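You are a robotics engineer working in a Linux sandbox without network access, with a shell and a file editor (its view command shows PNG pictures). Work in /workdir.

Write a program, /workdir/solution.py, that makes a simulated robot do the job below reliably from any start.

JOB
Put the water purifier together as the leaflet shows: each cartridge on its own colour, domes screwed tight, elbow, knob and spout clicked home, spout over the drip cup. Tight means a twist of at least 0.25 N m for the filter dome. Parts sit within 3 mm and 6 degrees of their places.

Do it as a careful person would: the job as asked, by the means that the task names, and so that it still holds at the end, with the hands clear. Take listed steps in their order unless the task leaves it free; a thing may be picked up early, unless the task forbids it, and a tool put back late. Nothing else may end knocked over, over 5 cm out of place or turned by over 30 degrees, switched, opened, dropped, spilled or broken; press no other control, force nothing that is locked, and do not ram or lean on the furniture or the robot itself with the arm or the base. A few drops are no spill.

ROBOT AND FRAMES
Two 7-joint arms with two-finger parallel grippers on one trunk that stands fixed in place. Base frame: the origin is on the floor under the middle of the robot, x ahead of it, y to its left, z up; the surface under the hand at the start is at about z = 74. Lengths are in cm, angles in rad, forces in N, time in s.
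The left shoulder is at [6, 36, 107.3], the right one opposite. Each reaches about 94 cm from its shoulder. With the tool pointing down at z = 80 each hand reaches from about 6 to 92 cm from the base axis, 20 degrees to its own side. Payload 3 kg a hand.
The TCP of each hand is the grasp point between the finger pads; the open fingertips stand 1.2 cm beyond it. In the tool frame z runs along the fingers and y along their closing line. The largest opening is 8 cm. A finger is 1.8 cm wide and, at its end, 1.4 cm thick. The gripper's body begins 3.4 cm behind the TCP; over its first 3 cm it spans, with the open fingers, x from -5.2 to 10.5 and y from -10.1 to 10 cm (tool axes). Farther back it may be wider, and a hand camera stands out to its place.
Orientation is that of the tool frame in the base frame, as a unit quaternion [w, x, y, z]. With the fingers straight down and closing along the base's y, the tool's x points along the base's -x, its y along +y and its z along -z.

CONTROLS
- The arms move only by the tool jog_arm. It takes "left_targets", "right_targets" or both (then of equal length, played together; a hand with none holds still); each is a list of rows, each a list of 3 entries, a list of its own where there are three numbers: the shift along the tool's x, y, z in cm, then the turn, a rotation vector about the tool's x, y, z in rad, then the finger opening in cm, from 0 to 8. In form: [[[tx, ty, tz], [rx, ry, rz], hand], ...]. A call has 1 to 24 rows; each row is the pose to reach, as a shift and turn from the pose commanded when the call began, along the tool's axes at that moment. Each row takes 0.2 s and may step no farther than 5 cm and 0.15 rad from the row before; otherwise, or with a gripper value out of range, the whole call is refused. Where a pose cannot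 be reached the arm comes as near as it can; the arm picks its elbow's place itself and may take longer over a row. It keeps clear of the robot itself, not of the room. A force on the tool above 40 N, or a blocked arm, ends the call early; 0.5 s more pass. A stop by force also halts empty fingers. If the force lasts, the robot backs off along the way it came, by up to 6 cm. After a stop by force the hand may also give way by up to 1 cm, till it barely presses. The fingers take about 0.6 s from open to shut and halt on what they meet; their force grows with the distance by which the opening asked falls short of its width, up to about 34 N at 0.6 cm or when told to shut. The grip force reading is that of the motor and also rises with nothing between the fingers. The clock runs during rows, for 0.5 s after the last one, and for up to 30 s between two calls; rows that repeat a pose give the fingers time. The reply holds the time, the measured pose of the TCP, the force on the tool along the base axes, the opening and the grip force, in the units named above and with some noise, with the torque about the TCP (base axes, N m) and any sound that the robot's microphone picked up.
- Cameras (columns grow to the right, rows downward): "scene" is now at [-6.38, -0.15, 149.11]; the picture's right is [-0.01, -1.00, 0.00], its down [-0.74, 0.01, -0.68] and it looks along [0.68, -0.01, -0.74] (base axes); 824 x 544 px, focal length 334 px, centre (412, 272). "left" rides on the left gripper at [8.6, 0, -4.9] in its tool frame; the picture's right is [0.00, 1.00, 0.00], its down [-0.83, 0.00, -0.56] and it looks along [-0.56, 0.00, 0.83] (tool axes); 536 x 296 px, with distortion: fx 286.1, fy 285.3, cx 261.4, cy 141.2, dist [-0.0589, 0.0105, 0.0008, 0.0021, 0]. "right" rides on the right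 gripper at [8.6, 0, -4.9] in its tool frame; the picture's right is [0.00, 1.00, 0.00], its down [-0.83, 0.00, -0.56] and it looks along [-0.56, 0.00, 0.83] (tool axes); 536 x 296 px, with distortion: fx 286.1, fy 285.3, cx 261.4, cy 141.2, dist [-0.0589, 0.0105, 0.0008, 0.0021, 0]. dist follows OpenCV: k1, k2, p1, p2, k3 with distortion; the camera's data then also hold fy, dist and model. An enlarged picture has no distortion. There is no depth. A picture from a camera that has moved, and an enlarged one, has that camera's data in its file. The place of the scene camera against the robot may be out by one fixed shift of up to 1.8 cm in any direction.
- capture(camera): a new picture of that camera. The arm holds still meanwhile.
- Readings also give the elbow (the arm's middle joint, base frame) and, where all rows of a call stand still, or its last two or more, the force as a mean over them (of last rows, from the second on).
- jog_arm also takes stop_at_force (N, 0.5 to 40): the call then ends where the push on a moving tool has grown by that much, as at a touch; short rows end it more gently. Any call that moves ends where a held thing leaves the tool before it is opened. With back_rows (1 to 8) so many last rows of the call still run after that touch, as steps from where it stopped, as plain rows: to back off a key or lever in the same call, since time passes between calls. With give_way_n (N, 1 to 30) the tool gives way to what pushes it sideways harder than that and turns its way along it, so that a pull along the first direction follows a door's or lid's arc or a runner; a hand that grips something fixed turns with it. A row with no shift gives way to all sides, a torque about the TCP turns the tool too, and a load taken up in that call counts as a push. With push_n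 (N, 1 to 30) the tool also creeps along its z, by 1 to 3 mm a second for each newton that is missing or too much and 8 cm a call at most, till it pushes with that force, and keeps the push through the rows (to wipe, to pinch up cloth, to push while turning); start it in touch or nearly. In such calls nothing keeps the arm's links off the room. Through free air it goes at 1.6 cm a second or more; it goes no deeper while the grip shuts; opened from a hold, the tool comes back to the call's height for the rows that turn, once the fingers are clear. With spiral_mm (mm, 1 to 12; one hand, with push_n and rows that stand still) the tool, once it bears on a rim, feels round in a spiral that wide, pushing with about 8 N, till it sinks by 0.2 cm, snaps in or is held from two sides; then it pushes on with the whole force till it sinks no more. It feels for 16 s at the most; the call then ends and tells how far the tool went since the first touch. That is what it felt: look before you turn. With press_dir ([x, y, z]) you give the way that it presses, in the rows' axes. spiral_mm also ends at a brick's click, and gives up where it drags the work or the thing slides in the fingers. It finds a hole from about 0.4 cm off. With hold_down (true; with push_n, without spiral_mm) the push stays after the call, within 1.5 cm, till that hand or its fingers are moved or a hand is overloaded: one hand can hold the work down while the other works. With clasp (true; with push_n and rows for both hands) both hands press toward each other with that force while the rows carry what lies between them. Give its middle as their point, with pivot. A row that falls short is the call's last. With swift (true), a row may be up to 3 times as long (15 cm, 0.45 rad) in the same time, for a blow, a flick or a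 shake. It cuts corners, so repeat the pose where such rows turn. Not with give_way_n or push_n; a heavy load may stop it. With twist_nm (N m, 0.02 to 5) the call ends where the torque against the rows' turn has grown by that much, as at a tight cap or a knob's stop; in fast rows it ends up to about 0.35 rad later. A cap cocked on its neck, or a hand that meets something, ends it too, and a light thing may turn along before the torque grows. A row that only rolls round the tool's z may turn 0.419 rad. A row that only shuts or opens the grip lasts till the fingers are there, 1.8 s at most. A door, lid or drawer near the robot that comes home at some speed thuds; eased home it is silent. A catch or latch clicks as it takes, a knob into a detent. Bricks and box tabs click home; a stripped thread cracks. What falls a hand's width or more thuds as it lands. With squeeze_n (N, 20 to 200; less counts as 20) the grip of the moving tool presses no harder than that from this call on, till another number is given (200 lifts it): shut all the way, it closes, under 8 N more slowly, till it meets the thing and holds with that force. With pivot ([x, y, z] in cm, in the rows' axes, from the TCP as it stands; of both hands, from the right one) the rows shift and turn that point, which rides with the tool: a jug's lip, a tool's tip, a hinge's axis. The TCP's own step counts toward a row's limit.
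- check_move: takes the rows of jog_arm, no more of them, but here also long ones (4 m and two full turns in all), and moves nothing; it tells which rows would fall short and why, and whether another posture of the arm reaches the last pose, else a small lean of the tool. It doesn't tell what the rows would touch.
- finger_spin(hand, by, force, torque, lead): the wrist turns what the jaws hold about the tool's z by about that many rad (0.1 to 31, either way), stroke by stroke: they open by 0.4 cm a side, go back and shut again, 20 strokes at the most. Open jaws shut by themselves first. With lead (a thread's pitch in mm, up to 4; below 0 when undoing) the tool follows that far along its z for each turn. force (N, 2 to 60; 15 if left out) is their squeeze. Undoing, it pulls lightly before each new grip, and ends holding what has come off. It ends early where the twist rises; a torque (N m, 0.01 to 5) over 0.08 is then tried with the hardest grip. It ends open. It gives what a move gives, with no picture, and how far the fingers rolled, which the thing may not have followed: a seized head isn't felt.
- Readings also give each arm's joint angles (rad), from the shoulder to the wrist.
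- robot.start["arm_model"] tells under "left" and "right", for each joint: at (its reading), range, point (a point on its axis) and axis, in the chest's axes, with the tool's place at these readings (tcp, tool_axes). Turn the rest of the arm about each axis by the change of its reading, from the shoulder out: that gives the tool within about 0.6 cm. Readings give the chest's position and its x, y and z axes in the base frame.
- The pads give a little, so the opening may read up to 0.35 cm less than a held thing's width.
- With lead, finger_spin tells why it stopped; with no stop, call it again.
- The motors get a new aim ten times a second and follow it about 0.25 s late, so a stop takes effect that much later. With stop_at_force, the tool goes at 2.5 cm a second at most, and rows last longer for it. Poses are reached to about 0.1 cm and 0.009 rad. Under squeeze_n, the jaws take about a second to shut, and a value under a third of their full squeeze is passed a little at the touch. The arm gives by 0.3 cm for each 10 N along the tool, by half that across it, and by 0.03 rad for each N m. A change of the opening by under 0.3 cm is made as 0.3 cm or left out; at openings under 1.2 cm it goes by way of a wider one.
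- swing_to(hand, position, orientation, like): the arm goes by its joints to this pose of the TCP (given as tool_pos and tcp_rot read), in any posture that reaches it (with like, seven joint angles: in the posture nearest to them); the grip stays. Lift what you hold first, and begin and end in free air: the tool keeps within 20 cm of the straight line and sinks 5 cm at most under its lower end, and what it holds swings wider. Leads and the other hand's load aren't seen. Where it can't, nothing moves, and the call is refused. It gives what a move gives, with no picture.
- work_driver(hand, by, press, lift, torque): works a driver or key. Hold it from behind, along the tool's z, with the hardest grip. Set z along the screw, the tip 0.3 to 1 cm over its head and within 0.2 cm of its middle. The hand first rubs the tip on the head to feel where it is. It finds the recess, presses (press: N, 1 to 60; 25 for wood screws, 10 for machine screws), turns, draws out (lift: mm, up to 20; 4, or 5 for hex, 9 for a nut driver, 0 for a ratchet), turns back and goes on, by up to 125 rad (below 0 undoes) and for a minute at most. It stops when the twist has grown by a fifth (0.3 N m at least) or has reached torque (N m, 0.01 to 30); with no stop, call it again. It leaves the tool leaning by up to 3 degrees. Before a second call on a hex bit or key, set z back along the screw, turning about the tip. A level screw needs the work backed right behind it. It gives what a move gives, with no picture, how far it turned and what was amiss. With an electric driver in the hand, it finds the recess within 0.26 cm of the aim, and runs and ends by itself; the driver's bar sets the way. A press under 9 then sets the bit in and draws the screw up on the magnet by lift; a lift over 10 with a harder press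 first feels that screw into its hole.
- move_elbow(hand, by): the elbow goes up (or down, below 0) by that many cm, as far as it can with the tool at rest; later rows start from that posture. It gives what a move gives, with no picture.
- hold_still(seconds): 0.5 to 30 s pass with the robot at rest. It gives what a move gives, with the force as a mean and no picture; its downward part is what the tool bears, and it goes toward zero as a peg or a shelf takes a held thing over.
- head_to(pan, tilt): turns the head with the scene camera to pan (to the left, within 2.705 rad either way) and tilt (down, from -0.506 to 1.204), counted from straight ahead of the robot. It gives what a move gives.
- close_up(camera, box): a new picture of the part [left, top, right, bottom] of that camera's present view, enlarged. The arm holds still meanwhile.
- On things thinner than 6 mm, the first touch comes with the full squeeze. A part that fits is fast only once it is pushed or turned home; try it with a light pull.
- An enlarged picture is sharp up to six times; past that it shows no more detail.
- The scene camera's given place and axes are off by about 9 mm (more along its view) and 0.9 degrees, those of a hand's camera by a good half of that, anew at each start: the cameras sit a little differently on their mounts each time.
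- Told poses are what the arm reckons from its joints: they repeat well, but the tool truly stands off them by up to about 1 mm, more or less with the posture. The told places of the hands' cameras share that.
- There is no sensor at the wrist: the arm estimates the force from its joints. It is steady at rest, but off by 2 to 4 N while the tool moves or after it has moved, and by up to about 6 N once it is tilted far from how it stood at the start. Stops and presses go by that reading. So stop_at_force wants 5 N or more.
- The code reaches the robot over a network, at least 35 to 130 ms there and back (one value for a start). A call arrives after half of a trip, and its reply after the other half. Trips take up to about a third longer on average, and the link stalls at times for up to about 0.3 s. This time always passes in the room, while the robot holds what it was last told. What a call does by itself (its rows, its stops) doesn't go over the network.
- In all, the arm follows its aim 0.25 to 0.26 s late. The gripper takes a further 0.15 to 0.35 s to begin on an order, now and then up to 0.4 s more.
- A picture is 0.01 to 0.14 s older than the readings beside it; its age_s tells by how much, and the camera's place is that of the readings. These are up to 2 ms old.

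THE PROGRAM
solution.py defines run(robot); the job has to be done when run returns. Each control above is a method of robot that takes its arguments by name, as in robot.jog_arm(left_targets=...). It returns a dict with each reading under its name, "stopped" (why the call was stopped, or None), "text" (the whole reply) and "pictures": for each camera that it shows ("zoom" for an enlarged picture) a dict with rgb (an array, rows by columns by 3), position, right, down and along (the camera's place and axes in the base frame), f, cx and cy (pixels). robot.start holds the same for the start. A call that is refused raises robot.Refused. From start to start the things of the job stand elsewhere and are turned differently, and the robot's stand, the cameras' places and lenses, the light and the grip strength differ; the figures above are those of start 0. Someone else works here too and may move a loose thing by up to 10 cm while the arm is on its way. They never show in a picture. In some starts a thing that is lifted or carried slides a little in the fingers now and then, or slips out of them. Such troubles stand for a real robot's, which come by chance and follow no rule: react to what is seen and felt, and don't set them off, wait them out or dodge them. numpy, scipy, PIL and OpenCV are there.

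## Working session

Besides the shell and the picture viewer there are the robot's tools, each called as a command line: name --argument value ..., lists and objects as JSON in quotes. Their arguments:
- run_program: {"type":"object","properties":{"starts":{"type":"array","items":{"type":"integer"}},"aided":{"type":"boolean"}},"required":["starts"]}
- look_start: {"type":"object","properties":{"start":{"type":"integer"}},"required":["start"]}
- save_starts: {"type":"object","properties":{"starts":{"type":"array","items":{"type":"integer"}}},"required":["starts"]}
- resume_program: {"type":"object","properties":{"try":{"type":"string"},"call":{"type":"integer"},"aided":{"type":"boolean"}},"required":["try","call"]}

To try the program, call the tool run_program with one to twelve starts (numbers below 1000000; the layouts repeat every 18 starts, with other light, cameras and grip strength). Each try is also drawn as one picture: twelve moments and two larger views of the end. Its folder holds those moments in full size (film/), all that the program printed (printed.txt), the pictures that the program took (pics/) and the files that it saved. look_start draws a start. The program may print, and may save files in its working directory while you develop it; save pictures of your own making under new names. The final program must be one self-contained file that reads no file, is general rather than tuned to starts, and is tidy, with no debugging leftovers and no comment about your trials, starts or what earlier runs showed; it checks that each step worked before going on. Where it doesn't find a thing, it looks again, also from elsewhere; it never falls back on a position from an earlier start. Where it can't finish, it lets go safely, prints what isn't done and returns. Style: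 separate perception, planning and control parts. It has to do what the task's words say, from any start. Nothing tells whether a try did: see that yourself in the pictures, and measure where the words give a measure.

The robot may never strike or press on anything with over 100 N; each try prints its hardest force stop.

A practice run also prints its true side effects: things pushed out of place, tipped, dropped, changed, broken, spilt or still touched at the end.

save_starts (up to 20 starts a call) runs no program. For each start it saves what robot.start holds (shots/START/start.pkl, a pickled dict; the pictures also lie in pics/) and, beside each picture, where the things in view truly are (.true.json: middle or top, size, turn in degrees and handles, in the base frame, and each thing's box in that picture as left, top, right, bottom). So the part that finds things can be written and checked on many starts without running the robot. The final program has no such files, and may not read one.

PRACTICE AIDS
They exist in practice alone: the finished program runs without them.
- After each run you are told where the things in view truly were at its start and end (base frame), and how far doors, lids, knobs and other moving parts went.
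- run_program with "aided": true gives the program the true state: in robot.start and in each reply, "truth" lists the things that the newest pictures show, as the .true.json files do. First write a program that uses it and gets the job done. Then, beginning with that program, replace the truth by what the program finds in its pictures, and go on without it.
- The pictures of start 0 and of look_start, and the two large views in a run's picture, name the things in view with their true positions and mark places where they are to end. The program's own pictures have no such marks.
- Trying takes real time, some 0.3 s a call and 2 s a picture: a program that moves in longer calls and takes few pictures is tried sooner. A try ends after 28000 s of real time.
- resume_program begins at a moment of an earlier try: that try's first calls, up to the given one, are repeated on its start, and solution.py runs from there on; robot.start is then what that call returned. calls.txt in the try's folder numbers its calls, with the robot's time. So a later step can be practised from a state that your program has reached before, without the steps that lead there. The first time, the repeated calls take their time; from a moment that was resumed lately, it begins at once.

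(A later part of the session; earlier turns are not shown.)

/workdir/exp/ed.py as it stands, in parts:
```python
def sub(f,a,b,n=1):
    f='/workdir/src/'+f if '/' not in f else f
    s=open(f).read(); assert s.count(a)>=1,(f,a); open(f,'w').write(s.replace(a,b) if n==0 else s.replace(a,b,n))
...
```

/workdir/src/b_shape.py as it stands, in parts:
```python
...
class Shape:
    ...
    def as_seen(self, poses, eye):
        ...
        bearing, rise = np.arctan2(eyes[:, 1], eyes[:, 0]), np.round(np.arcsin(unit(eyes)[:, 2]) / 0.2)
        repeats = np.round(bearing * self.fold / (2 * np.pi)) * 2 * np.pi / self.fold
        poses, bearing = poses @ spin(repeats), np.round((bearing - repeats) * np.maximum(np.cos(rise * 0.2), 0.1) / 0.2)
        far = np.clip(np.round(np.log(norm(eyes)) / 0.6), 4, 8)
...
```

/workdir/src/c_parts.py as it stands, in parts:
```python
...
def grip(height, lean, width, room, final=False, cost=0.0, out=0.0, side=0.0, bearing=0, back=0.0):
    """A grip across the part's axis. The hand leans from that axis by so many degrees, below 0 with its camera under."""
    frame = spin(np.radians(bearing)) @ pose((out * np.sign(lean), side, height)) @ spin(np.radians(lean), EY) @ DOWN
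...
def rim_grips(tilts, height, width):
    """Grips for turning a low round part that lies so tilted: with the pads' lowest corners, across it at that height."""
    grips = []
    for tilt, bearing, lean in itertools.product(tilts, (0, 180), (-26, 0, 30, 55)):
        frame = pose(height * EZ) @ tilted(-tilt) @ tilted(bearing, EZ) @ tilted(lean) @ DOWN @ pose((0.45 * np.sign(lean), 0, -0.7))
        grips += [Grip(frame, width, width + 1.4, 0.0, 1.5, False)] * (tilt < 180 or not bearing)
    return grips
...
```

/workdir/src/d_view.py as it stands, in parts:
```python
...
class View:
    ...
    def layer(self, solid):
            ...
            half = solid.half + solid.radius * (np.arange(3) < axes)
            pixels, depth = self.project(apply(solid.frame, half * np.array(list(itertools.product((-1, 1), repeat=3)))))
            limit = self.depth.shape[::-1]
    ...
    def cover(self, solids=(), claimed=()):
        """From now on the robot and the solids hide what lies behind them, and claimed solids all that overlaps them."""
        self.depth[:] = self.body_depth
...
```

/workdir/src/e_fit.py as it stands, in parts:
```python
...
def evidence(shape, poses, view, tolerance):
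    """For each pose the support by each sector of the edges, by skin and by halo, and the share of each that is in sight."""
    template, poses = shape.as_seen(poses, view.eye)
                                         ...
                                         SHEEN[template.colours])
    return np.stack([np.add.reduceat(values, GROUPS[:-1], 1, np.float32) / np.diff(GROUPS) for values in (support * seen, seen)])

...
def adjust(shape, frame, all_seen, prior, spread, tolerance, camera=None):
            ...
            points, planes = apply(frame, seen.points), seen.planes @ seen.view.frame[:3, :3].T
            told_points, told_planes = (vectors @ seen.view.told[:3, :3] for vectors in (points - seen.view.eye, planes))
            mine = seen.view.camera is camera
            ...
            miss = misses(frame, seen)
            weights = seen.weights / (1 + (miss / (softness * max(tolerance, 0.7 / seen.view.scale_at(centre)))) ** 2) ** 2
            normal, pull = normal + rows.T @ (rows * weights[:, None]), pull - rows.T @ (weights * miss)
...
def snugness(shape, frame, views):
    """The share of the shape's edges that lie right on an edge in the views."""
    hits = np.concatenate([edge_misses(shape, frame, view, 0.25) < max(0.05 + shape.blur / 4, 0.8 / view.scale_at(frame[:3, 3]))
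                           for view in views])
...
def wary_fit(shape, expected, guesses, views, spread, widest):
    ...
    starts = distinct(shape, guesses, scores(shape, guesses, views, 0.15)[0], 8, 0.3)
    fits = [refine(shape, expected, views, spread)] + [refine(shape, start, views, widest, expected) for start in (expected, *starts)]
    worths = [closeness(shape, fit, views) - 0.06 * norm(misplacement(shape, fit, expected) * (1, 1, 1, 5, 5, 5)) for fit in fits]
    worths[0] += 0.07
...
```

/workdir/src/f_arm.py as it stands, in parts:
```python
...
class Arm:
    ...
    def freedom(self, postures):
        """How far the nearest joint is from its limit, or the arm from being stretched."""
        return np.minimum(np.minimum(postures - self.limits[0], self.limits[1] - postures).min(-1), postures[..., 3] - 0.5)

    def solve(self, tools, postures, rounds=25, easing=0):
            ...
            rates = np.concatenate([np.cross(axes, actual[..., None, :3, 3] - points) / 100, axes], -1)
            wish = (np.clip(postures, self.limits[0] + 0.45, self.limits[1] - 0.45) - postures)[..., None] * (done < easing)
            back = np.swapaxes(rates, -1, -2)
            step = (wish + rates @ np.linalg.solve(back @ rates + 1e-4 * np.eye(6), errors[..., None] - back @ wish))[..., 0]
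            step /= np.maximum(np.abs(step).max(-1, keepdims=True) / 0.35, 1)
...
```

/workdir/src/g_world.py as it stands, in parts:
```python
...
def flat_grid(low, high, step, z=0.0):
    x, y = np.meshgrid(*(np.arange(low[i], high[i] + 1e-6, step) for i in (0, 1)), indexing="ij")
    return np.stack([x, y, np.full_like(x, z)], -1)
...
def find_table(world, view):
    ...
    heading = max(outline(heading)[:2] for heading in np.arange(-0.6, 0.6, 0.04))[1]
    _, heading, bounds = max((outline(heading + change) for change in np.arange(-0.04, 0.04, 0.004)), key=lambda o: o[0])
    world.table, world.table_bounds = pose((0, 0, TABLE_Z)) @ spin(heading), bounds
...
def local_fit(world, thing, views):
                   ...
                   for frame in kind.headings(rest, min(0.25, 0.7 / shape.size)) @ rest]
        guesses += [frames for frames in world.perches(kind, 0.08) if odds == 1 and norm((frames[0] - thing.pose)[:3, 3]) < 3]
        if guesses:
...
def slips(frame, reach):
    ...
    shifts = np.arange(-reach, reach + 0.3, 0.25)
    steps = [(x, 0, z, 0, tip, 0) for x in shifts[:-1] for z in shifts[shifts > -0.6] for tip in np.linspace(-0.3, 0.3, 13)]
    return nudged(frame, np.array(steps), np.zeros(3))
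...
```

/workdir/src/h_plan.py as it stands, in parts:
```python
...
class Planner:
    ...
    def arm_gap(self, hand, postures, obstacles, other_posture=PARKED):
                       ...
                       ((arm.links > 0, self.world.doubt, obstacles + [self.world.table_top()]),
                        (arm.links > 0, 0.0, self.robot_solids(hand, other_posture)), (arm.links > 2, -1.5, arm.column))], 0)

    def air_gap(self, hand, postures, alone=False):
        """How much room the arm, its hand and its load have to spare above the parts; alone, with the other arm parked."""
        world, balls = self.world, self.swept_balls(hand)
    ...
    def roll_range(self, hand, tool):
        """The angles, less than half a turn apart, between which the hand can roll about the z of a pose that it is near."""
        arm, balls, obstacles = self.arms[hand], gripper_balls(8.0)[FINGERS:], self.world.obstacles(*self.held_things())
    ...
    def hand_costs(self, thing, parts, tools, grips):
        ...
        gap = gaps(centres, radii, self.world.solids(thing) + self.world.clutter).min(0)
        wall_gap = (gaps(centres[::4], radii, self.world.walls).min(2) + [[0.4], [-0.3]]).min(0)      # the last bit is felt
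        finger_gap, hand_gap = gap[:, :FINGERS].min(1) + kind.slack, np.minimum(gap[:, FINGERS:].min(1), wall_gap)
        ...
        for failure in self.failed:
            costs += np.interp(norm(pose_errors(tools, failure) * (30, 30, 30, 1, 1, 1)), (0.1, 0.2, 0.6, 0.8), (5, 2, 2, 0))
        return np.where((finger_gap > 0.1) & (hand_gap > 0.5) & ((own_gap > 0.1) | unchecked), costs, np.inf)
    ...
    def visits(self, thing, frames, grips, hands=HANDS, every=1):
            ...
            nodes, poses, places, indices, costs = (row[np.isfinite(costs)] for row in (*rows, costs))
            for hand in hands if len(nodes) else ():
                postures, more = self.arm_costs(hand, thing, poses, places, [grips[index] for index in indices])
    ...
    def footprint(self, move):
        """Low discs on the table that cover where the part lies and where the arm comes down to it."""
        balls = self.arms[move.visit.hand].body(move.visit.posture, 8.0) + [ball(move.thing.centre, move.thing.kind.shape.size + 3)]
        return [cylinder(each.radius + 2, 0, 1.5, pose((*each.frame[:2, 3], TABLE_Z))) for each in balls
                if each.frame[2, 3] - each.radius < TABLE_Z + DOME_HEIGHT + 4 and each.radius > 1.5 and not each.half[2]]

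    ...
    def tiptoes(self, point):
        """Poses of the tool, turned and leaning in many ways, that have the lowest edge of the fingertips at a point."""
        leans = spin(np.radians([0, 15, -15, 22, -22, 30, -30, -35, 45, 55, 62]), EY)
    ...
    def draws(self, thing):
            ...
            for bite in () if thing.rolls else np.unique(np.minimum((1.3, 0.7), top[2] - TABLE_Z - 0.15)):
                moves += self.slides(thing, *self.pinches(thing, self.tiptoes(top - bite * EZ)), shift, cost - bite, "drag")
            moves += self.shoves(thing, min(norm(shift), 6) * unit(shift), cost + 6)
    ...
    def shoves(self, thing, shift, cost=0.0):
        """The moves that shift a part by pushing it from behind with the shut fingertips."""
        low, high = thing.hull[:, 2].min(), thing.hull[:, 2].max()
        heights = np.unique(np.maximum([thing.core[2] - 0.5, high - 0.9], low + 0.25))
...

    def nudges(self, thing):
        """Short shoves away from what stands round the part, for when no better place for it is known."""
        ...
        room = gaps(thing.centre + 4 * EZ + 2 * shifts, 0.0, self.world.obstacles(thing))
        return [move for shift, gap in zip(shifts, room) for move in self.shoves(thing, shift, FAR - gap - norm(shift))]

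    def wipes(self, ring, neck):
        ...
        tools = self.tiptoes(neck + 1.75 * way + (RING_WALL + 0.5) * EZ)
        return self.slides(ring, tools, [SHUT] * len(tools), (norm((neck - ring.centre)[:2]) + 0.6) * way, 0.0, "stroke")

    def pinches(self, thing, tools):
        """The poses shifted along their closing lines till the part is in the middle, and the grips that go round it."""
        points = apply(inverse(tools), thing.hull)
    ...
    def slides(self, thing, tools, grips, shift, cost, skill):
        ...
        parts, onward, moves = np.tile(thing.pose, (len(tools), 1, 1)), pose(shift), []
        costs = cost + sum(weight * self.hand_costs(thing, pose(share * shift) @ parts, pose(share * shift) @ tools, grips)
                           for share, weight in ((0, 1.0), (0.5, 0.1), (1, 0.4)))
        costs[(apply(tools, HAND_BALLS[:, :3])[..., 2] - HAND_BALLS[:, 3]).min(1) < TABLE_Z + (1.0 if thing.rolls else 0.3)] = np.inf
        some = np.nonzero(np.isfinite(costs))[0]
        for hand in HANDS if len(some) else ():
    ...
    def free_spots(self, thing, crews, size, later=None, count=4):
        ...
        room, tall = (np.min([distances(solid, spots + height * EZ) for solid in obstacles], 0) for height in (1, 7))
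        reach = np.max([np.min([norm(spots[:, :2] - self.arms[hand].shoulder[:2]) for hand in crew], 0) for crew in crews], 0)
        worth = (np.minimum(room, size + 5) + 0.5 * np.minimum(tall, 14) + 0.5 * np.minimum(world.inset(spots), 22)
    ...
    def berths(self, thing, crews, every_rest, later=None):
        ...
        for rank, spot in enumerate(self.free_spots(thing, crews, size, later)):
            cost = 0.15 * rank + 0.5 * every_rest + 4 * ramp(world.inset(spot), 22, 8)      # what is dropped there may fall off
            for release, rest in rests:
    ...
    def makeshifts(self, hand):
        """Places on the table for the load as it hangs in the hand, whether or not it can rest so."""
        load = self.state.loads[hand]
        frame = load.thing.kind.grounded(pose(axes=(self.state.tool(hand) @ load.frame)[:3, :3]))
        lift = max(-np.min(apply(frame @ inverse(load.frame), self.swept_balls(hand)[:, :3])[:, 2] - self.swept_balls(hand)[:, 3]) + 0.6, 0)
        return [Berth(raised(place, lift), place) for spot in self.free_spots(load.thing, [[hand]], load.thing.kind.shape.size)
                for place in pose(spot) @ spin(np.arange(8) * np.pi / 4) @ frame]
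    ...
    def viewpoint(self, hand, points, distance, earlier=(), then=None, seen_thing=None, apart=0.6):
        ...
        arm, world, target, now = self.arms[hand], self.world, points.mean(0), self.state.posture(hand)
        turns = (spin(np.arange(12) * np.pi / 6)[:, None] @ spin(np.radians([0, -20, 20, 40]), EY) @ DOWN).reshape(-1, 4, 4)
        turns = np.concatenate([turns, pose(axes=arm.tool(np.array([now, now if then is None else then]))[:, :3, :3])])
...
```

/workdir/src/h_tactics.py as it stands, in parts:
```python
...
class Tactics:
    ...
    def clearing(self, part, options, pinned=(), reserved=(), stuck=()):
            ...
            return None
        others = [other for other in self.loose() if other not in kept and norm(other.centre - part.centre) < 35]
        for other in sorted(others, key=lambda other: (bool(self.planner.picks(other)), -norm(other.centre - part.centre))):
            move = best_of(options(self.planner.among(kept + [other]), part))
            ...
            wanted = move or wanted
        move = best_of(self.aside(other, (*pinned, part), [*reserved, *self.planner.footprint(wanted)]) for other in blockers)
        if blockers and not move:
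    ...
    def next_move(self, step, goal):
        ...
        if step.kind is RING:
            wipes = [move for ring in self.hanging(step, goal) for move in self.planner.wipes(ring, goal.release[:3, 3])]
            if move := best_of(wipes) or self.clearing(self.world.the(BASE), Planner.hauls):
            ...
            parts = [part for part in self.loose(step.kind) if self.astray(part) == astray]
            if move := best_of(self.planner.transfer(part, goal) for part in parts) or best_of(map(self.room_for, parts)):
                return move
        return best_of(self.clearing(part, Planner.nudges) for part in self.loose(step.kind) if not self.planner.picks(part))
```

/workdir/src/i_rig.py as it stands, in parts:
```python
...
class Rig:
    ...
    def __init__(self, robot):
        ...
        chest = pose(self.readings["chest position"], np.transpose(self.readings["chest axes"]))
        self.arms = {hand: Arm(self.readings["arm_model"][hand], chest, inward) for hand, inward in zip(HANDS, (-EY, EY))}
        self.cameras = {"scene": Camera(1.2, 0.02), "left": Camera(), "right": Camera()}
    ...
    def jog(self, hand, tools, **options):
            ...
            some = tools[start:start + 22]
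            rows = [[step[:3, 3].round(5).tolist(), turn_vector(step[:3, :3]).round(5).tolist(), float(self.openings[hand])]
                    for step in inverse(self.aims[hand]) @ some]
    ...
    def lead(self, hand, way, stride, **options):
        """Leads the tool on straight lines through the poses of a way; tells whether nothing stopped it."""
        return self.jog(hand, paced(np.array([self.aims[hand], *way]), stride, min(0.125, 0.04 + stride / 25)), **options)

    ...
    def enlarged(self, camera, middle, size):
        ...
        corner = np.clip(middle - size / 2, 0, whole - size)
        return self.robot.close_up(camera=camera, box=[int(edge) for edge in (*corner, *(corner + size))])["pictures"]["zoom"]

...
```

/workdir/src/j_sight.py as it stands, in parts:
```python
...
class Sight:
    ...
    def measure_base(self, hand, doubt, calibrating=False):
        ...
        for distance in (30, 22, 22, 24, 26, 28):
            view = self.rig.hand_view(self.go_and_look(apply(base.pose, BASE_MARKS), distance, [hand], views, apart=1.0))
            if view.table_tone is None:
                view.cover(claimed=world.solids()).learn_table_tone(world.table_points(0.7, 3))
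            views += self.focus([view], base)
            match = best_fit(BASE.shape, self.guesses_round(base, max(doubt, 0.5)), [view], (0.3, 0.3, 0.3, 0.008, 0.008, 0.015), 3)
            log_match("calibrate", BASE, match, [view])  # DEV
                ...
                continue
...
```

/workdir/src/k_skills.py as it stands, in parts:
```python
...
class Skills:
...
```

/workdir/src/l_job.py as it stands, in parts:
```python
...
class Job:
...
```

```bash
cd /workdir && cp solution.py /tmp/before.py && cat > exp/wrap.py <<'EOF'
from ed import *
def brk(f,head,tail):
    "break the long line containing head+' '+tail between them, aligned with the open bracket"
    p='/workdir/src/'+f; L=open(p).read().split('\n'); hits=[i for i,l in enumerate(L) if head+' '+tail in l and len(l)>120]; assert len(hits)==1,(f,head,tail,hits)
    i=hits[0]; k=L[i].index(head+' '+tail)+len(head); stack=[]
    j=i
    while not L[j].lstrip().startswith('def '): j-=1
    for l in L[j:i]+[L[i][:k]]:
        for c,ch in enumerate(l):
            if ch in '([{': stack.append(c+1)
            if ch in ')]}': stack.pop()
    L[i:i+1]=[L[i][:k],' '*stack[-1]+L[i][k+1:]]; open(p,'w').write('\n'.join(L))
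EOF
./exp/t <<'EOF'
from wrap import *
sub('c_parts.py',"A grip across the part's axis. The hand leans from that axis by so many degrees, below 0 with its camera under.","A grip across the part's axis, from which the hand leans by so many degrees; below 0, with its camera under.")
sub('c_parts.py',"Grips for turning a low round part that lies so tilted: with the pads' lowest corners, across it at that height.","Grips for turning a low round part that lies so tilted: across it at that height, with the pads' corners.")
sub('d_view.py',"From now on the robot and the solids hide what lies behind them, and claimed solids all that overlaps them.","Lets the robot and the solids hide what lies behind them, and claimed solids all that overlaps them.")
sub('e_fit.py',"For each pose the support by each sector of the edges, by skin and by halo, and the share of each that is in sight.","For each pose the support by each sector of the edges, by skin and by halo, and how much of each is seen.")
sub('h_plan.py',"How much room the arm, its hand and its load have to spare above the parts; alone, with the other arm parked.","How much room the arm and its load have to spare above the parts; alone, with the other arm parked.")
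sub('h_plan.py',"The angles, less than half a turn apart, between which the hand can roll about the z of a pose that it is near.","The angles, less than half a turn apart, between which the hand can roll about the z of a pose nearby.")
sub('h_plan.py',"Poses of the tool, turned and leaning in many ways, that have the lowest edge of the fingertips at a point.","Poses of the tool, turned and leaning in many ways, with the fingertips' lowest edge at a point.")
sub('h_plan.py',"The poses shifted along their closing lines till the part is in the middle, and the grips that go round it.","The poses shifted along their closing lines till the part is in the middle, and the grips round it.")
sub('j_sight.py',"Measures a seat's pose round a point, as the hand sees it past its load; a fitted part, by way of the base.","Measures a seat round a point, as the hand sees it past its load; a fitted part, by way of the base.")
sub('k_skills.py',"Sets the shut fingertips on the part and strokes it toward the berth; it goes about half as far as they do.","Sets the shut fingertips on the part and strokes it toward the berth; it goes about half as far.")
sub('k_skills.py',"Shifts the load, and with it a seat that has play, to the middle of the berth; returns the tool's pose there.","Shifts the load, and with it a seat that has play, to the berth's middle; returns the tool's pose there.")
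sub('h_plan.py',".min(0)      # the last bit is felt",".min(0)  # the last bit is felt")
sub('h_plan.py',"      # what is dropped there may fall off","      # parts may roll off the edge")
sub('k_skills.py',"@ upright      # the axis as felt","@ upright  # the axis as felt")
brk('d_view.py','/ self.f','for i in (0, 1)')
brk('e_fit.py','np.diff(GROUPS)','for values')
brk('e_fit.py','seen.view.told[:3, :3]','for vectors')
brk('e_fit.py','edge_misses(shape, frame, view, 0.25)','< max')
brk('e_fit.py','(1, 1, 1, 5, 5, 5))','for fit in fits')
brk('g_world.py','0.004)),','key=')
brk('g_world.py','world.perches(kind, 0.08)','if odds')
brk('g_world.py','(x, 0, z, 0, tip, 0)','for x')
brk('h_plan.py','other_posture)),','(arm.links > 2')
brk('h_plan.py','(30, 30, 30, 1, 1, 1)),','(0.1')
brk('h_plan.py','DOME_HEIGHT + 4','and each.radius')
brk('h_plan.py','for hand in crew], 0)','for crew')
brk('h_plan.py','Berth(raised(place, lift), place)','for spot')
brk('h_tactics.py','footprint(wanted)])','for other')
brk('h_tactics.py','self.hanging(step, goal)','for move')
brk('h_tactics.py','Planner.nudges)','for part')
brk('i_rig.py','chest, inward)','for hand')
brk('i_rig.py','turn_vector(step[:3, :3]).round(5).tolist(),','float(')
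brk('j_sight.py','max(doubt, 0.5)), [view],','(0.3')
brk('j_sight.py','0.002, 0.004),','reaches')
brk('k_skills.py','[[hand]], True),','planner.makeshifts')
# with small rewrites
sub('b_shape.py','''        poses, bearing = poses @ spin(repeats), np.round(''','''        poses = poses @ spin(repeats)
        bearing = np.round(''')
sub('c_parts.py','''@ tilted(lean) @ DOWN @ pose((0.45 * np.sign(lean), 0, -0.7))''','''@ tilted(lean) @ DOWN
        frame = frame @ pose((0.45 * np.sign(lean), 0, -0.7))''')
sub('d_view.py','''            pixels, depth = self.project(apply(solid.frame, half * np.array(list(itertools.product((-1, 1), repeat=3)))))''','''            corners = half * np.array(list(itertools.product((-1, 1), repeat=3)))
            pixels, depth = self.project(apply(solid.frame, corners))''')
sub('e_fit.py','''            weights = seen.weights / (1 + (miss / (softness * max(tolerance, 0.7 / seen.view.scale_at(centre)))) ** 2) ** 2''','''            slack = softness * max(tolerance, 0.7 / seen.view.scale_at(centre))
            weights = seen.weights / (1 + (miss / slack) ** 2) ** 2''')
sub('e_fit.py','''    fits = [refine(shape, expected, views, spread)] + [''','''    fits = [refine(shape, expected, views, spread)]
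    fits += [''')
sub('f_arm.py','''        return np.minimum(np.minimum(postures - self.limits[0], self.limits[1] - postures).min(-1), postures''','''        to_limits = np.minimum(postures - self.limits[0], self.limits[1] - postures).min(-1)
        return np.minimum(to_limits, postures''')
sub('f_arm.py','''            wish = (np.clip(postures, self.limits[0] + 0.45, self.limits[1] - 0.45) - postures)''','''            eased = np.clip(postures, self.limits[0] + 0.45, self.limits[1] - 0.45)
            wish = (eased - postures)''')
sub('f_arm.py','''            step = (wish + rates @ np.linalg.solve(back @ rates + 1e-4 * np.eye(6), errors[..., None] - back @ wish))[..., 0]''','''            pull = np.linalg.solve(back @ rates + 1e-4 * np.eye(6), errors[..., None] - back @ wish)
            step = (wish + rates @ pull)[..., 0]''')
sub('h_plan.py','''body(move.visit.posture, 8.0) + [ball(move.thing.centre, move.thing.kind.shape.size + 3)]''','''body(move.visit.posture, 8.0)
        balls = balls + [ball(move.thing.centre, move.thing.kind.shape.size + 3)]''')
sub('h_plan.py','''                moves += self.slides(thing, *self.pinches(thing, self.tiptoes(top - bite * EZ)), shift''','''                tools, grips = self.pinches(thing, self.tiptoes(top - bite * EZ))
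                moves += self.slides(thing, tools, grips, shift''')
between('h_plan.py','''        low, high = thing.hull[:, 2].min()''','''    def nudges(''','''        way, low, high = unit(shift), thing.hull[:, 2].min(), thing.hull[:, 2].max()
        heights = np.unique(np.maximum([thing.core[2] - 0.5, high - 0.9], low + 0.25))
        tools = np.vstack([self.tiptoes((*thing.core[:2], height)) for height in heights])
        nearing, fingers = pose(np.arange(-10, 0, 0.25)[:, None, None] * way) @ tools, gripper_balls(0.0)[:FINGERS]
        touches = gaps(apply(nearing, fingers[:, :3]), fingers[:, 3], thing.solids).min(-1) < 0
        tools = (pose(-RUN_UP * way) @ nearing[touches.argmax(0), np.arange(len(tools))])[touches.any(0)]
        return self.slides(thing, tools, [SHUT] * len(tools), shift + RUN_UP * way, cost, "shove") if len(tools) else []

''')
sub('h_plan.py','''        return self.slides(ring, tools, [SHUT] * len(tools), (norm((neck - ring.centre)[:2]) + 0.6) * way, 0.0''','''        shift = (norm((neck - ring.centre)[:2]) + 0.6) * way
        return self.slides(ring, tools, [SHUT] * len(tools), shift, 0.0''')
between('h_plan.py','''        costs = cost + sum(weight''','''        some = np.nonzero(np.isfinite(costs))[0]''','''        costs = cost + sum(weight * self.hand_costs(thing, gone @ parts, gone @ tools, grips)
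                           for gone, weight in ((np.eye(4), 1.0), (pose(shift / 2), 0.1), (onward, 0.4)))
        lowest = (apply(tools, HAND_BALLS[:, :3])[..., 2] - HAND_BALLS[:, 3]).min(1)
        costs[lowest < TABLE_Z + (1.0 if thing.rolls else 0.3)] = np.inf
''')
sub('h_plan.py','''        load = self.state.loads[hand]
        frame = load.thing.kind.grounded''','''        load, balls = self.state.loads[hand], self.swept_balls(hand)
        frame = load.thing.kind.grounded''')
sub('h_plan.py','self.swept_balls(hand)[:, :3])[:, 2] - self.swept_balls(hand)[:, 3])','balls[:, :3])[:, 2] - balls[:, 3])')
sub('h_plan.py','''        turns = (spin(np.arange(12) * np.pi / 6)[:, None] @ spin(np.radians([0, -20, 20, 40]), EY) @ DOWN).reshape(-1, 4, 4)''','''        leans = spin(np.radians([0, -20, 20, 40]), EY)
        turns = (spin(np.arange(12) * np.pi / 6)[:, None] @ leans @ DOWN).reshape(-1, 4, 4)''')
sub('h_tactics.py','''        for other in sorted(others, key=lambda other: (bool(self.planner.picks(other)), -norm(other.centre - part.centre))):''','''        others.sort(key=lambda other: (bool(self.planner.picks(other)), -norm(other.centre - part.centre)))
        for other in others:''')
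sub('h_tactics.py','''            if move := best_of(self.planner.transfer(part, goal) for part in parts) or best_of''','''            transfers = [self.planner.transfer(part, goal) for part in parts]
            if move := best_of(transfers) or best_of''')
sub('i_rig.py','''        return self.jog(hand, paced(np.array([self.aims[hand], *way]), stride, min(0.125, 0.04 + stride / 25)), **options)''','''        tools = paced(np.array([self.aims[hand], *way]), stride, min(0.125, 0.04 + stride / 25))
        return self.jog(hand, tools, **options)''')
sub('i_rig.py','''        return self.robot.close_up(camera=camera, box=[int(edge) for edge in (*corner, *(corner + size))])[''','''        box = [int(edge) for edge in (*corner, *(corner + size))]
        return self.robot.close_up(camera=camera, box=box)[''')
sub('j_sight.py','''            view = self.rig.hand_view(self.go_and_look(apply(base.pose, BASE_MARKS), distance, [hand], views, apart=1.0))''','''            self.go_and_look(apply(base.pose, BASE_MARKS), distance, [hand], views, apart=1.0)
            view = self.rig.hand_view(hand)''')
sub('j_sight.py','''            for mark in marks[np.argsort(view.project(marks)[0][:, 0])][np.unique''','''            marks = marks[np.argsort(view.project(marks)[0][:, 0])]
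            for mark in marks[np.unique''')
sub('j_sight.py','''        adjust(BASE.shape, base.pose, [sightings(BASE.shape, match.pose, view, 0.1)], base.pose''','''        seen = sightings(BASE.shape, match.pose, view, 0.1)
        adjust(BASE.shape, base.pose, [seen], base.pose''')
sub('k_skills.py','''        if rig.width(hand) < 0.3 or not rig.lead(hand, [berth.rest @ inverse(thing.pose) @ visit.tool], 0.4''','''        end = berth.rest @ inverse(thing.pose) @ visit.tool
        if rig.width(hand) < 0.3 or not rig.lead(hand, [end], 0.4''')
sub('l_job.py','''            home = getattr(skills, step.fasten)(hand, tool) or (lodged''','''            home = getattr(skills, step.fasten)(hand, tool)
            home = home or (lodged''')
EOF
python3 build.py final; python3 exp/unused.py; grep -nE '^.{121,}$' solution.py; grep -n -B3 -A3 "support\[:, EDGE_COUNT:\] =" solution.py; grep -n -B12 -A8 "corners = half" src/d_view.py | grep -c corners; sed -n '/^def adjust/,/^def refine/p' src/e_fit.py | grep -c slack; sed -n '/def solve/,/def follow/p' src/f_arm.py
```

```text
3146 lines; 3 over 120; 0 over 130
838:    support[:, EDGE_COUNT:] = np.maximum(np.abs(support[:, EDGE_COUNT:] - (np.arange(SKIN_COUNT + HALO_COUNT) >= SKIN_COUNT)),
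1814:        turns = pose(point, self.world.walls[0].frame[:3, :3]) @ spin(np.arange(24) * np.pi / 12)[:, None] @ leans @ DOWN
1911:            cost = 0.15 * rank + 0.5 * every_rest + 4 * ramp(world.inset(spot), 22, 8)      # parts may roll off the edge
834-    edges = view.edge_map(np.hypot(tolerance, shape.blur) * view.f / np.median(local[:, 2, 3].clip(5)))
835-    support = np.empty(seen.shape, np.float32)
836-    support[:, :EDGE_COUNT] = edges[way, row[:, :EDGE_COUNT], column[:, :EDGE_COUNT]] / np.float32(255)
837:    support[:, EDGE_COUNT:] = likeness(view, view.tones[row[:, EDGE_COUNT:], column[:, EDGE_COUNT:]], template.colours)
838:    support[:, EDGE_COUNT:] = np.maximum(np.abs(support[:, EDGE_COUNT:] - (np.arange(SKIN_COUNT + HALO_COUNT) >= SKIN_COUNT)),
839-                                         SHEEN[template.colours])
840-    return np.stack([np.add.reduceat(values, GROUPS[:-1], 1, np.float32) / np.diff(GROUPS)
841-                     for values in (support * seen, seen)])
2
2
    def solve(self, tools, postures, rounds=25, easing=0):
        """Moves the postures by least steps to the tool's poses, as the robot does; tells which get there.

        For the first easing rounds the arm also uses its spare freedom to keep its joints off their limits.
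        """
        postures = np.array(postures, float)
        for done in range(rounds + 1):
            motions = self.motions(postures)
            actual = motions[..., 6, :, :] @ self.tool_at
            errors = pose_errors(tools, actual)
            if done == rounds or (done >= easing and np.abs(errors).max() < 1e-4):
                break
            axes = (motions[..., :3, :3] @ self.axes[..., None])[..., 0]
            points = (motions[..., :3, :3] @ self.points[..., None])[..., 0] + motions[..., :3, 3]
            rates = np.concatenate([np.cross(axes, actual[..., None, :3, 3] - points) / 100, axes], -1)
            eased = np.clip(postures, self.limits[0] + 0.45, self.limits[1] - 0.45)
            wish = (eased - postures)[..., None] * (done < easing)
            back = np.swapaxes(rates, -1, -2)
            pull = np.linalg.solve(back @ rates + 1e-4 * np.eye(6), errors[..., None] - back @ wish)
            step = (wish + rates @ pull)[..., 0]
            step /= np.maximum(np.abs(step).max(-1, keepdims=True) / 0.35, 1)
            postures = np.clip(postures + step, *self.limits)
        return postures, norm(errors) < 2e-3

    def follow(self, tools, posture):
```

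```bash
cd /workdir && ./exp/t <<'EOF'
from wrap import *
between('e_fit.py','''    support[:, EDGE_COUNT:] = np.maximum(np.abs(''','''    return np.stack([np.add.reduceat''','''    halo = np.arange(SKIN_COUNT + HALO_COUNT) >= SKIN_COUNT
    support[:, EDGE_COUNT:] = np.maximum(np.abs(support[:, EDGE_COUNT:] - halo), SHEEN[template.colours])
''')
sub('h_plan.py','''        turns = pose(point, self.world.walls[0].frame[:3, :3]) @ spin(np.arange(24) * np.pi / 12)[:, None] @ leans @ DOWN''','''        headings = pose(point, self.world.walls[0].frame[:3, :3]) @ spin(np.arange(24) * np.pi / 12)
        turns = headings[:, None] @ leans @ DOWN''')
sub('h_plan.py',"      # parts may roll off the edge","  # parts may roll off the edge")
EOF
python3 build.py final; python3 exp/unused.py; sed -n '/^def evidence/,/^def scores/p' solution.py | grep -c "halo"; ./exp/t <<'EOF'
from p1 import *
v,W,S,d=load_view('042_start143',87); find_parts(W,v,True); print([(t.centre.round(1),round(t.score,2)) for t in W.all_of(RING)])
W,P,TT=end('042_start141'); st=TT.open_steps()[0]; t=[t for t in TT.loose() if 'orange' in t.kind.name][0]; m=TT.room_for(t); print(m.skill,m.cost,len(P.footprint(m)),len(P.nudges(t)))
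S=P.state; S.tool=lambda h: ARMS[h].tool(m.visit.posture); g=t.kind.grips[0]; S.loads[m.visit.hand]=Load(t,g,inverse(g.frame)); print(len(P.makeshifts(m.visit.hand)))
EOF
cp solution.py exp/old/final_a.py; df -h /workdir | tail -1
```

```text
3147 lines; 0 over 120; 0 over 130
3
[(array([ 73.1, -21.2,  77.1]), 1.0), (array([ 73.7, -11.2,  77.1]), 1.0), (array([ 72.8, -31.5,  78. ]), 0.34)]
shove 32.661444572857626 25 4
32
/dev/vda        252G  8.0G   74G  10% /
```

run_program --starts '[200,201,202,203,204,205]'

```text
start 200: the program ran to its end; ended at 1478 s after 977 calls; force stops 0; side effects: none; picture: runs/045_start200/film.png
truly, at the start (base frame, cm): purifier base middle [67.0, -18.6, 77.1], turned -94.0 degrees; sealing ring middle [51.6, -3.9, 75.7], turned -97.0 degrees; sediment cartridge middle [53.0, 14.5, 78.2], turned -60.0 degrees; cartridge stopper middle [43.1, -4.1, 75.3], turned 176.0 degrees; sealing ring middle [50.8, -11.4, 75.7], turned -97.0 degrees; carbon cartridge middle [55.4, 6.6, 78.2], turned -165.0 degrees; cartridge stopper middle [40.9, -41.4, 75.3], turned -132.0 degrees; sealing ring middle [49.9, -18.8, 75.7], turned -97.0 degrees; mineral cartridge middle [67.2, 14.5, 78.2], turned -165.0 degrees; cartridge stopper middle [54.2, -25.7, 75.3], turned -98.0 degrees; drip cup middle [61.2, -53.1, 74.9], turned 4.0 degrees; drip grid middle [38.5, -50.4, 75.1], turned -1.0 degrees; filter dome middle [47.2, -52.4, 76.7], turned -125.0 degrees; filter dome middle [65.2, -43.5, 76.7], turned -118.0 degrees; filter dome middle [78.6, -44.4, 76.7], turned -165.0 degrees; hose elbow middle [43.4, 6.3, 75.0], turned -107.0 degrees
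truly, at the end (base frame, cm): purifier base middle [67.0, -18.7, 77.1], turned -95.0 degrees; sealing ring middle [71.6, -19.1, 77.0], turned -114.0 degrees; sediment cartridge middle [72.3, -9.2, 82.8], turned -108.0 degrees; cartridge stopper middle [71.5, -19.1, 87.4], turned 127.0 degrees; sealing ring middle [72.4, -9.1, 77.0], turned -101.0 degrees; carbon cartridge middle [71.5, -19.1, 82.8], turned -172.0 degrees; sealing ring middle [70.9, -29.0, 77.0], turned -145.0 degrees; mineral cartridge middle [70.7, -29.1, 82.8], turned 167.0 degrees; cartridge stopper middle [72.3, -9.2, 87.5], turned 28.0 degrees; drip cup middle [61.5, -22.4, 77.7], turned 54.0 degrees; drip grid middle [61.5, -22.5, 79.1], turned 101.0 degrees; filter dome middle [71.6, -19.1, 83.5], turned -99.0 degrees; filter dome middle [72.4, -9.1, 83.5], turned 124.0 degrees; filter dome middle [70.8, -29.1, 83.5], turned -101.0 degrees; hose elbow middle [62.8, -6.0, 79.3], turned -94.0 degrees; curved spout middle [61.1, -26.8, 83.2], turned -93.0 degrees
The purifier is put together.

start 201: the program ran to its end; ended at 1683 s after 1071 calls; force stops 0; side effects: none; picture: runs/045_start201/film.png
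truly, at the start (base frame, cm): purifier base middle [56.2, -10.0, 77.1], turned -85.0 degrees; sealing ring middle [37.6, 2.2, 75.7], turned -82.0 degrees; sediment cartridge middle [39.6, 18.6, 78.2], turned -139.0 degrees; cartridge stopper middle [31.2, -2.4, 75.3], turned -151.0 degrees; sealing ring middle [38.7, -5.2, 75.7], turned -82.0 degrees; carbon cartridge middle [53.6, 26.5, 78.2], turned -126.0 degrees; cartridge stopper middle [35.1, -28.7, 75.3], turned 131.0 degrees; sealing ring middle [39.8, -12.7, 75.7], turned -82.0 degrees; mineral cartridge middle [34.1, 12.1, 78.2], turned -5.0 degrees; cartridge stopper middle [61.7, -31.0, 75.3], turned -37.0 degrees; drip cup middle [56.4, -43.2, 74.9], turned 56.0 degrees; drip grid middle [45.9, -43.8, 75.1], turned -17.0 degrees; filter dome middle [54.5, -34.6, 80.2], turned -88.0 degrees; filter dome middle [65.5, -41.5, 76.7], turned 12.0 degrees; filter dome middle [73.9, -33.8, 76.7], turned -2.0 degrees; hose elbow middle [70.2, -9.1, 75.0], turned -74.0 degrees
truly, at the end (base frame, cm): purifier base middle [56.3, -10.0, 77.1], turned -86.0 degrees; sediment cartridge middle [60.1, 0.2, 82.8], turned -60.0 degrees; carbon cartridge middle [60.8, -9.7, 82.8], turned -161.0 degrees; mineral cartridge middle [61.6, -19.6, 82.8], turned -81.0 degrees; drip cup middle [51.4, -14.5, 77.7], turned 164.0 degrees; drip grid middle [51.4, -14.5, 79.1], turned 79.0 degrees; filter dome middle [60.1, 0.3, 83.5], turned -67.0 degrees; filter dome middle [61.7, -19.7, 83.5], turned -112.0 degrees; filter dome middle [60.9, -9.7, 83.5], turned -29.0 degrees; hose elbow middle [50.2, 1.9, 79.3], turned -85.0 degrees; curved spout middle [51.8, -18.9, 83.2], turned -86.0 degrees; tap knob middle [50.8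, -5.9, 78.2], turned -64.0 degrees
The purifier is put together.

start 202: the program ran to its end; ended at 1669 s after 1025 calls; force stops 0; side effects: none; picture: runs/045_start202/film.png
truly, at the start (base frame, cm): purifier base middle [62.6, -27.3, 77.1], turned -99.0 degrees; sealing ring middle [46.6, -9.5, 75.7], turned -97.0 degrees; sediment cartridge middle [65.2, 13.1, 78.2], turned 76.0 degrees; cartridge stopper middle [50.1, -32.5, 75.2], turned 115.0 degrees; sealing ring middle [45.7, -17.0, 75.7], turned -97.0 degrees; carbon cartridge middle [50.2, 13.9, 78.2], turned -83.0 degrees; cartridge stopper middle [36.8, -35.2, 75.3], turned -148.0 degrees; sealing ring middle [44.8, -24.4, 75.7], turned -97.0 degrees; mineral cartridge middle [46.2, -1.2, 78.2], turned -106.0 degrees; cartridge stopper middle [37.8, -26.8, 75.3], turned -106.0 degrees; drip cup middle [54.0, -54.8, 74.9], turned -87.0 degrees; drip grid middle [41.1, -58.1, 75.1], turned -94.0 degrees; filter dome middle [58.3, -60.1, 76.7], turned -81.0 degrees; filter dome middle [69.6, -58.6, 76.7], turned -13.0 degrees; filter dome middle [79.3, -47.6, 76.7], turned -124.0 degrees; hose elbow middle [61.4, 3.5, 75.0], turned 41.0 degrees
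truly, at the end (base frame, cm): purifier base middle [62.6, -27.3, 77.1], turned -99.0 degrees; sealing ring middle [65.5, -37.8, 77.0], turned -153.0 degrees; sediment cartridge middle [68.5, -18.1, 82.8], turned 37.0 degrees; cartridge stopper middle [65.5, -37.8, 87.4], turned -75.0 degrees; sealing ring middle [68.6, -18.2, 77.0], turned -136.0 degrees; carbon cartridge middle [67.0, -28.0, 82.8], turned -155.0 degrees; sealing ring middle [67.1, -27.9, 77.0], turned -139.0 degrees; mineral cartridge middle [65.5, -37.8, 82.8], turned -171.0 degrees; cartridge stopper middle [68.6, -18.1, 87.4], turned -10.0 degrees; drip cup middle [56.8, -30.5, 77.7], turned -37.0 degrees; drip grid middle [56.8, -30.5, 79.1], turned 7.0 degrees; filter dome middle [65.6, -37.8, 83.5], turned -99.0 degrees; filter dome middle [68.6, -18.1, 83.5], turned -84.0 degrees; filter dome middle [67.1, -28.0, 83.5], turned 176.0 degrees; hose elbow middle [59.3, -14.2, 79.3], turned -99.0 degrees; curved spout middle [56.1, -34.8, 83.2], turned -98.0 degrees
The purifier is put together.

start 203: the program ran to its end; ended at 1534 s after 1004 calls; force stops 0; side effects: none; picture: runs/045_start203/film.png
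truly, at the start (base frame, cm): purifier base middle [56.9, -22.5, 77.1], turned -85.0 degrees; sealing ring middle [37.8, -9.2, 75.7], turned -89.0 degrees; sediment cartridge middle [42.1, 11.0, 78.2], turned 77.0 degrees; cartridge stopper middle [44.0, -44.0, 75.3], turned -85.0 degrees; sealing ring middle [37.9, -16.7, 75.7], turned -89.0 degrees; carbon cartridge middle [50.1, 6.9, 78.2], turned 68.0 degrees; cartridge stopper middle [31.4, -32.0, 75.3], turned -29.0 degrees; sealing ring middle [38.1, -24.2, 75.7], turned -89.0 degrees; mineral cartridge middle [30.7, 2.5, 78.2], turned -99.0 degrees; cartridge stopper middle [50.1, -45.9, 75.3], turned -68.0 degrees; drip cup middle [56.8, -57.4, 74.9], turned -20.0 degrees; drip grid middle [47.2, -55.6, 75.1], turned 67.0 degrees; filter dome middle [66.0, -55.1, 76.7], turned 177.0 degrees; filter dome middle [57.2, -47.3, 80.2], turned -72.0 degrees; filter dome middle [74.2, -48.4, 76.7], turned -162.0 degrees; hose elbow middle [42.2, -1.3, 75.0], turned -34.0 degrees
truly, at the end (base frame, cm): purifier base middle [56.7, -22.5, 77.1], turned -85.0 degrees; sediment cartridge middle [60.4, -12.2, 82.8], turned 42.0 degrees; carbon cartridge middle [61.3, -22.1, 82.8], turned 11.0 degrees; mineral cartridge middle [62.1, -32.1, 82.8], turned -159.0 degrees; drip cup middle [51.8, -27.1, 77.7], turned 104.0 degrees; drip grid middle [51.8, -27.1, 79.1], turned -176.0 degrees; filter dome middle [61.3, -22.2, 83.5], turned 162.0 degrees; filter dome middle [60.5, -12.2, 83.5], turned -45.0 degrees; filter dome middle [62.1, -32.1, 83.5], turned -105.0 degrees; hose elbow middle [50.6, -10.6, 79.3], turned -84.0 degrees; curved spout middle [52.2, -31.4, 83.2], turned -86.0 degrees; tap knob middle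 [51.2, -18.5, 78.2], turned -39.0 degrees
Setback: the knob is not home.
Setback: the drip cup is not home.
The purifier is put together.

start 204: the program ran to its end; ended at 1355 s after 934 calls; force stops 0; side effects: none; picture: runs/045_start204/film.png
truly, at the start (base frame, cm): purifier base middle [61.9, -27.6, 77.1], turned -87.0 degrees; sealing ring middle [45.3, -10.8, 75.7], turned -100.0 degrees; sediment cartridge middle [70.9, 5.5, 78.2], turned -59.0 degrees; cartridge stopper middle [31.0, -43.8, 75.3], turned -32.0 degrees; sealing ring middle [44.0, -18.2, 75.7], turned -100.0 degrees; carbon cartridge middle [60.8, -1.8, 78.2], turned -97.0 degrees; cartridge stopper middle [33.4, -37.8, 75.3], turned 59.0 degrees; sealing ring middle [42.8, -25.6, 75.7], turned -100.0 degrees; mineral cartridge middle [50.4, -1.7, 78.2], turned 36.0 degrees; cartridge stopper middle [64.8, -51.9, 75.3], turned 85.0 degrees; drip cup middle [48.4, -55.3, 74.9], turned 7.0 degrees; drip grid middle [37.6, -58.5, 75.1], turned -99.0 degrees; filter dome middle [50.2, -47.2, 80.2], turned -103.0 degrees; filter dome middle [57.4, -51.0, 80.2], turned -113.0 degrees; filter dome middle [74.3, -58.4, 76.7], turned -10.0 degrees; hose elbow middle [78.8, 2.0, 75.0], turned -92.0 degrees
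truly, at the end (base frame, cm): purifier base middle [61.7, -27.5, 77.1], turned -87.0 degrees; sediment cartridge middle [65.8, -17.3, 82.8], turned -108.0 degrees; carbon cartridge middle [66.2, -27.3, 82.8], turned -141.0 degrees; mineral cartridge middle [66.7, -37.3, 82.8], turned -19.0 degrees; drip cup middle [56.7, -31.6, 77.7], turned 72.0 degrees; drip grid middle [56.7, -31.5, 79.1], turned 3.0 degrees; filter dome middle [66.3, -27.3, 83.5], turned -106.0 degrees; filter dome middle [65.9, -17.3, 83.5], turned -83.0 degrees; filter dome middle [66.8, -37.3, 83.5], turned 99.0 degrees; hose elbow middle [55.9, -15.4, 79.3], turned -86.0 degrees; curved spout middle [56.9, -36.2, 83.2], turned -87.0 degrees; tap knob middle [56.3, -23.2, 78.2], turned -4.0 degrees
Setback: the filter dome has moved.
The purifier is put together.

start 205: the program ran to its end; ended at 1490 s after 976 calls; force stops 0; side effects: none; picture: runs/045_start205/film.png
truly, at the start (base frame, cm): purifier base middle [57.2, -22.7, 77.1], turned -96.0 degrees; sealing ring middle [42.5, -7.5, 75.7], turned -99.0 degrees; sediment cartridge middle [55.6, 1.6, 78.2], turned -40.0 degrees; cartridge stopper middle [46.7, 2.2, 75.3], turned 136.0 degrees; sealing ring middle [41.4, -14.9, 75.7], turned -99.0 degrees; carbon cartridge middle [52.4, 17.0, 78.2], turned 57.0 degrees; cartridge stopper middle [31.3, -43.4, 75.3], turned 35.0 degrees; sealing ring middle [40.2, -22.4, 75.7], turned -99.0 degrees; mineral cartridge middle [58.3, 9.0, 78.2], turned 171.0 degrees; cartridge stopper middle [32.6, -20.1, 75.3], turned 74.0 degrees; drip cup middle [60.2, -58.0, 74.9], turned 26.0 degrees; drip grid middle [33.6, -53.3, 75.1], turned 112.0 degrees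; filter dome middle [48.4, -53.4, 76.7], turned 88.0 degrees; filter dome middle [53.7, -46.0, 76.7], turned 84.0 degrees; filter dome middle [77.3, -50.6, 76.7], turned 72.0 degrees; hose elbow middle [71.6, -21.3, 75.0], turned -94.0 degrees
truly, at the end (base frame, cm): purifier base middle [57.2, -22.7, 77.1], turned -97.0 degrees; sealing ring middle [62.9, -13.3, 77.0], turned -149.0 degrees; sediment cartridge middle [62.8, -13.3, 82.8], turned -53.0 degrees; cartridge stopper middle [62.8, -13.3, 87.4], turned 95.0 degrees; sealing ring middle [61.8, -23.3, 77.0], turned -164.0 degrees; carbon cartridge middle [61.7, -23.2, 82.8], turned -21.0 degrees; sealing ring middle [60.6, -33.2, 77.0], turned -151.0 degrees; mineral cartridge middle [60.5, -33.2, 82.8], turned 133.0 degrees; drip cup middle [51.5, -26.1, 77.7], turned 94.0 degrees; drip grid middle [51.6, -26.1, 79.1], turned -156.0 degrees; filter dome middle [61.7, -23.2, 83.5], turned -71.0 degrees; filter dome middle [62.9, -13.3, 83.5], turned -101.0 degrees; filter dome middle [60.6, -33.2, 83.5], turned -118.0 degrees; hose elbow middle [53.4, -9.8, 79.3], turned -96.0 degrees; curved spout middle [51.0, -30.5, 83.2], turned -96.0 degrees; tap knob middle [52.5, -17.7, 78.2], turned 174.0 degrees
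The purifier is put together.
```

View /workdir/runs/045_start203/film.png

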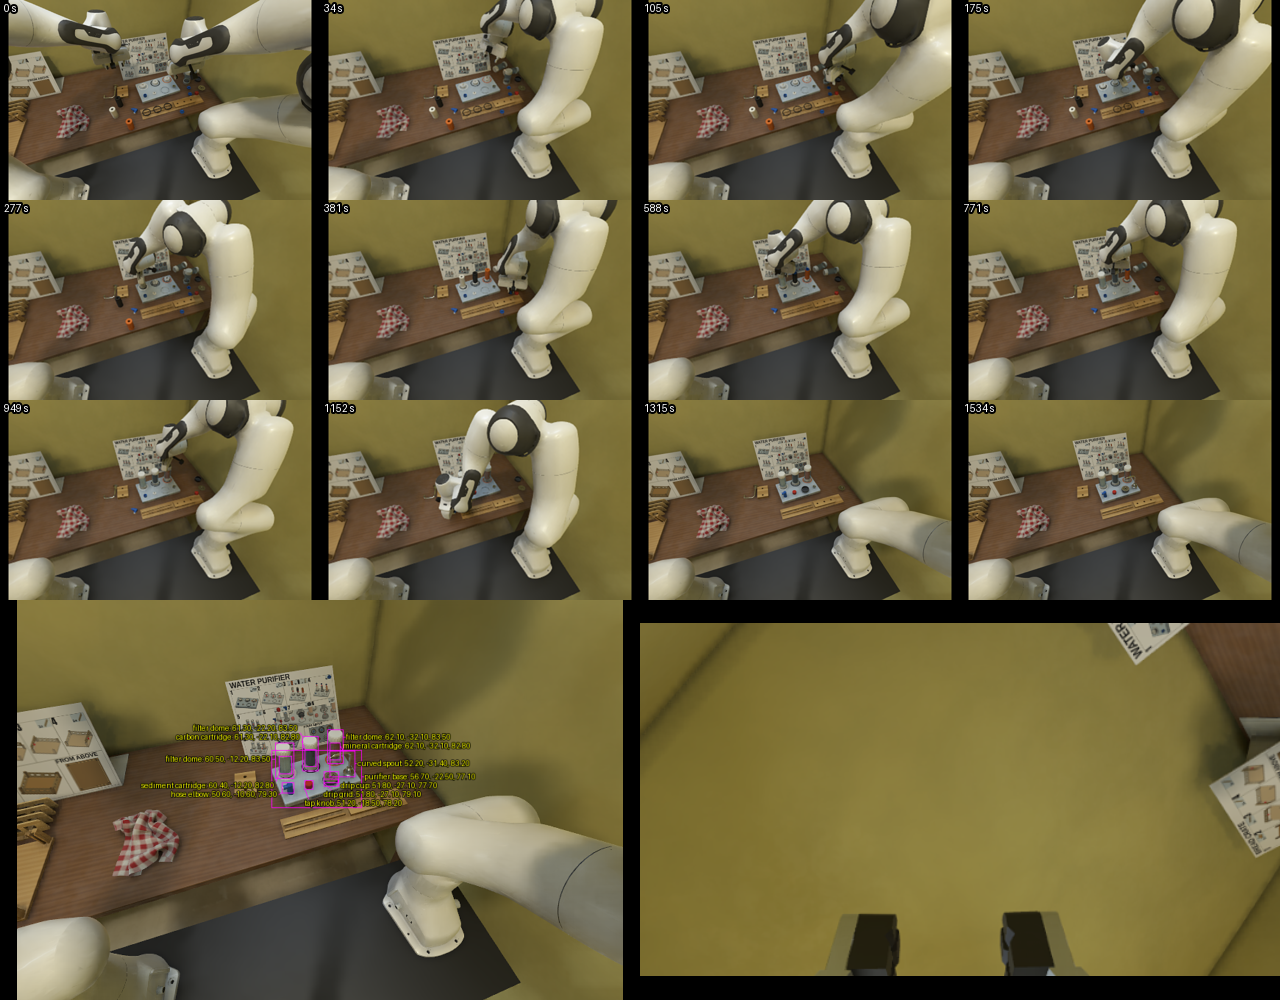

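```bash
cd /workdir; ls runs/045_start203 runs/045_start203/film; ls runs/045_start203/pics | wc -l; ls runs/045_start203/pics | tail -5; cat runs/045_start203/printed.txt; grep -h "is not home" runs/0{37,4}*/log.txt | cut -c1-80; grep -l "is not home" runs/0{37,4}*/log.txt
```

```text
runs/045_start203:
calls.txt
film
film.png
pics
printed.txt
solution.py

runs/045_start203/film:
00_0s.png
01_34s.png
02_105s.png
03_175s.png
04_277s.png
05_381s.png
06_588s.png
07_771s.png
08_949s.png
09_1152s.png
10_1315s.png
11_1534s.png
776
991_zoom.png
993_zoom.json
993_zoom.png
995_zoom.json
995_zoom.png
Setback: the knob is not home.
Setback: the drip cup is not home.
The purifier is put together.
2832 SETBACK the filter dome is not home
4212 SETBACK the filter dome is not home
3456 SETBACK the knob is not home
4156 SETBACK the drip grid is not home
4404 SETBACK the drip grid is not home
4698 SETBACK the drip grid is not home
runs/037_start89/log.txt
runs/040_start109/log.txt
```

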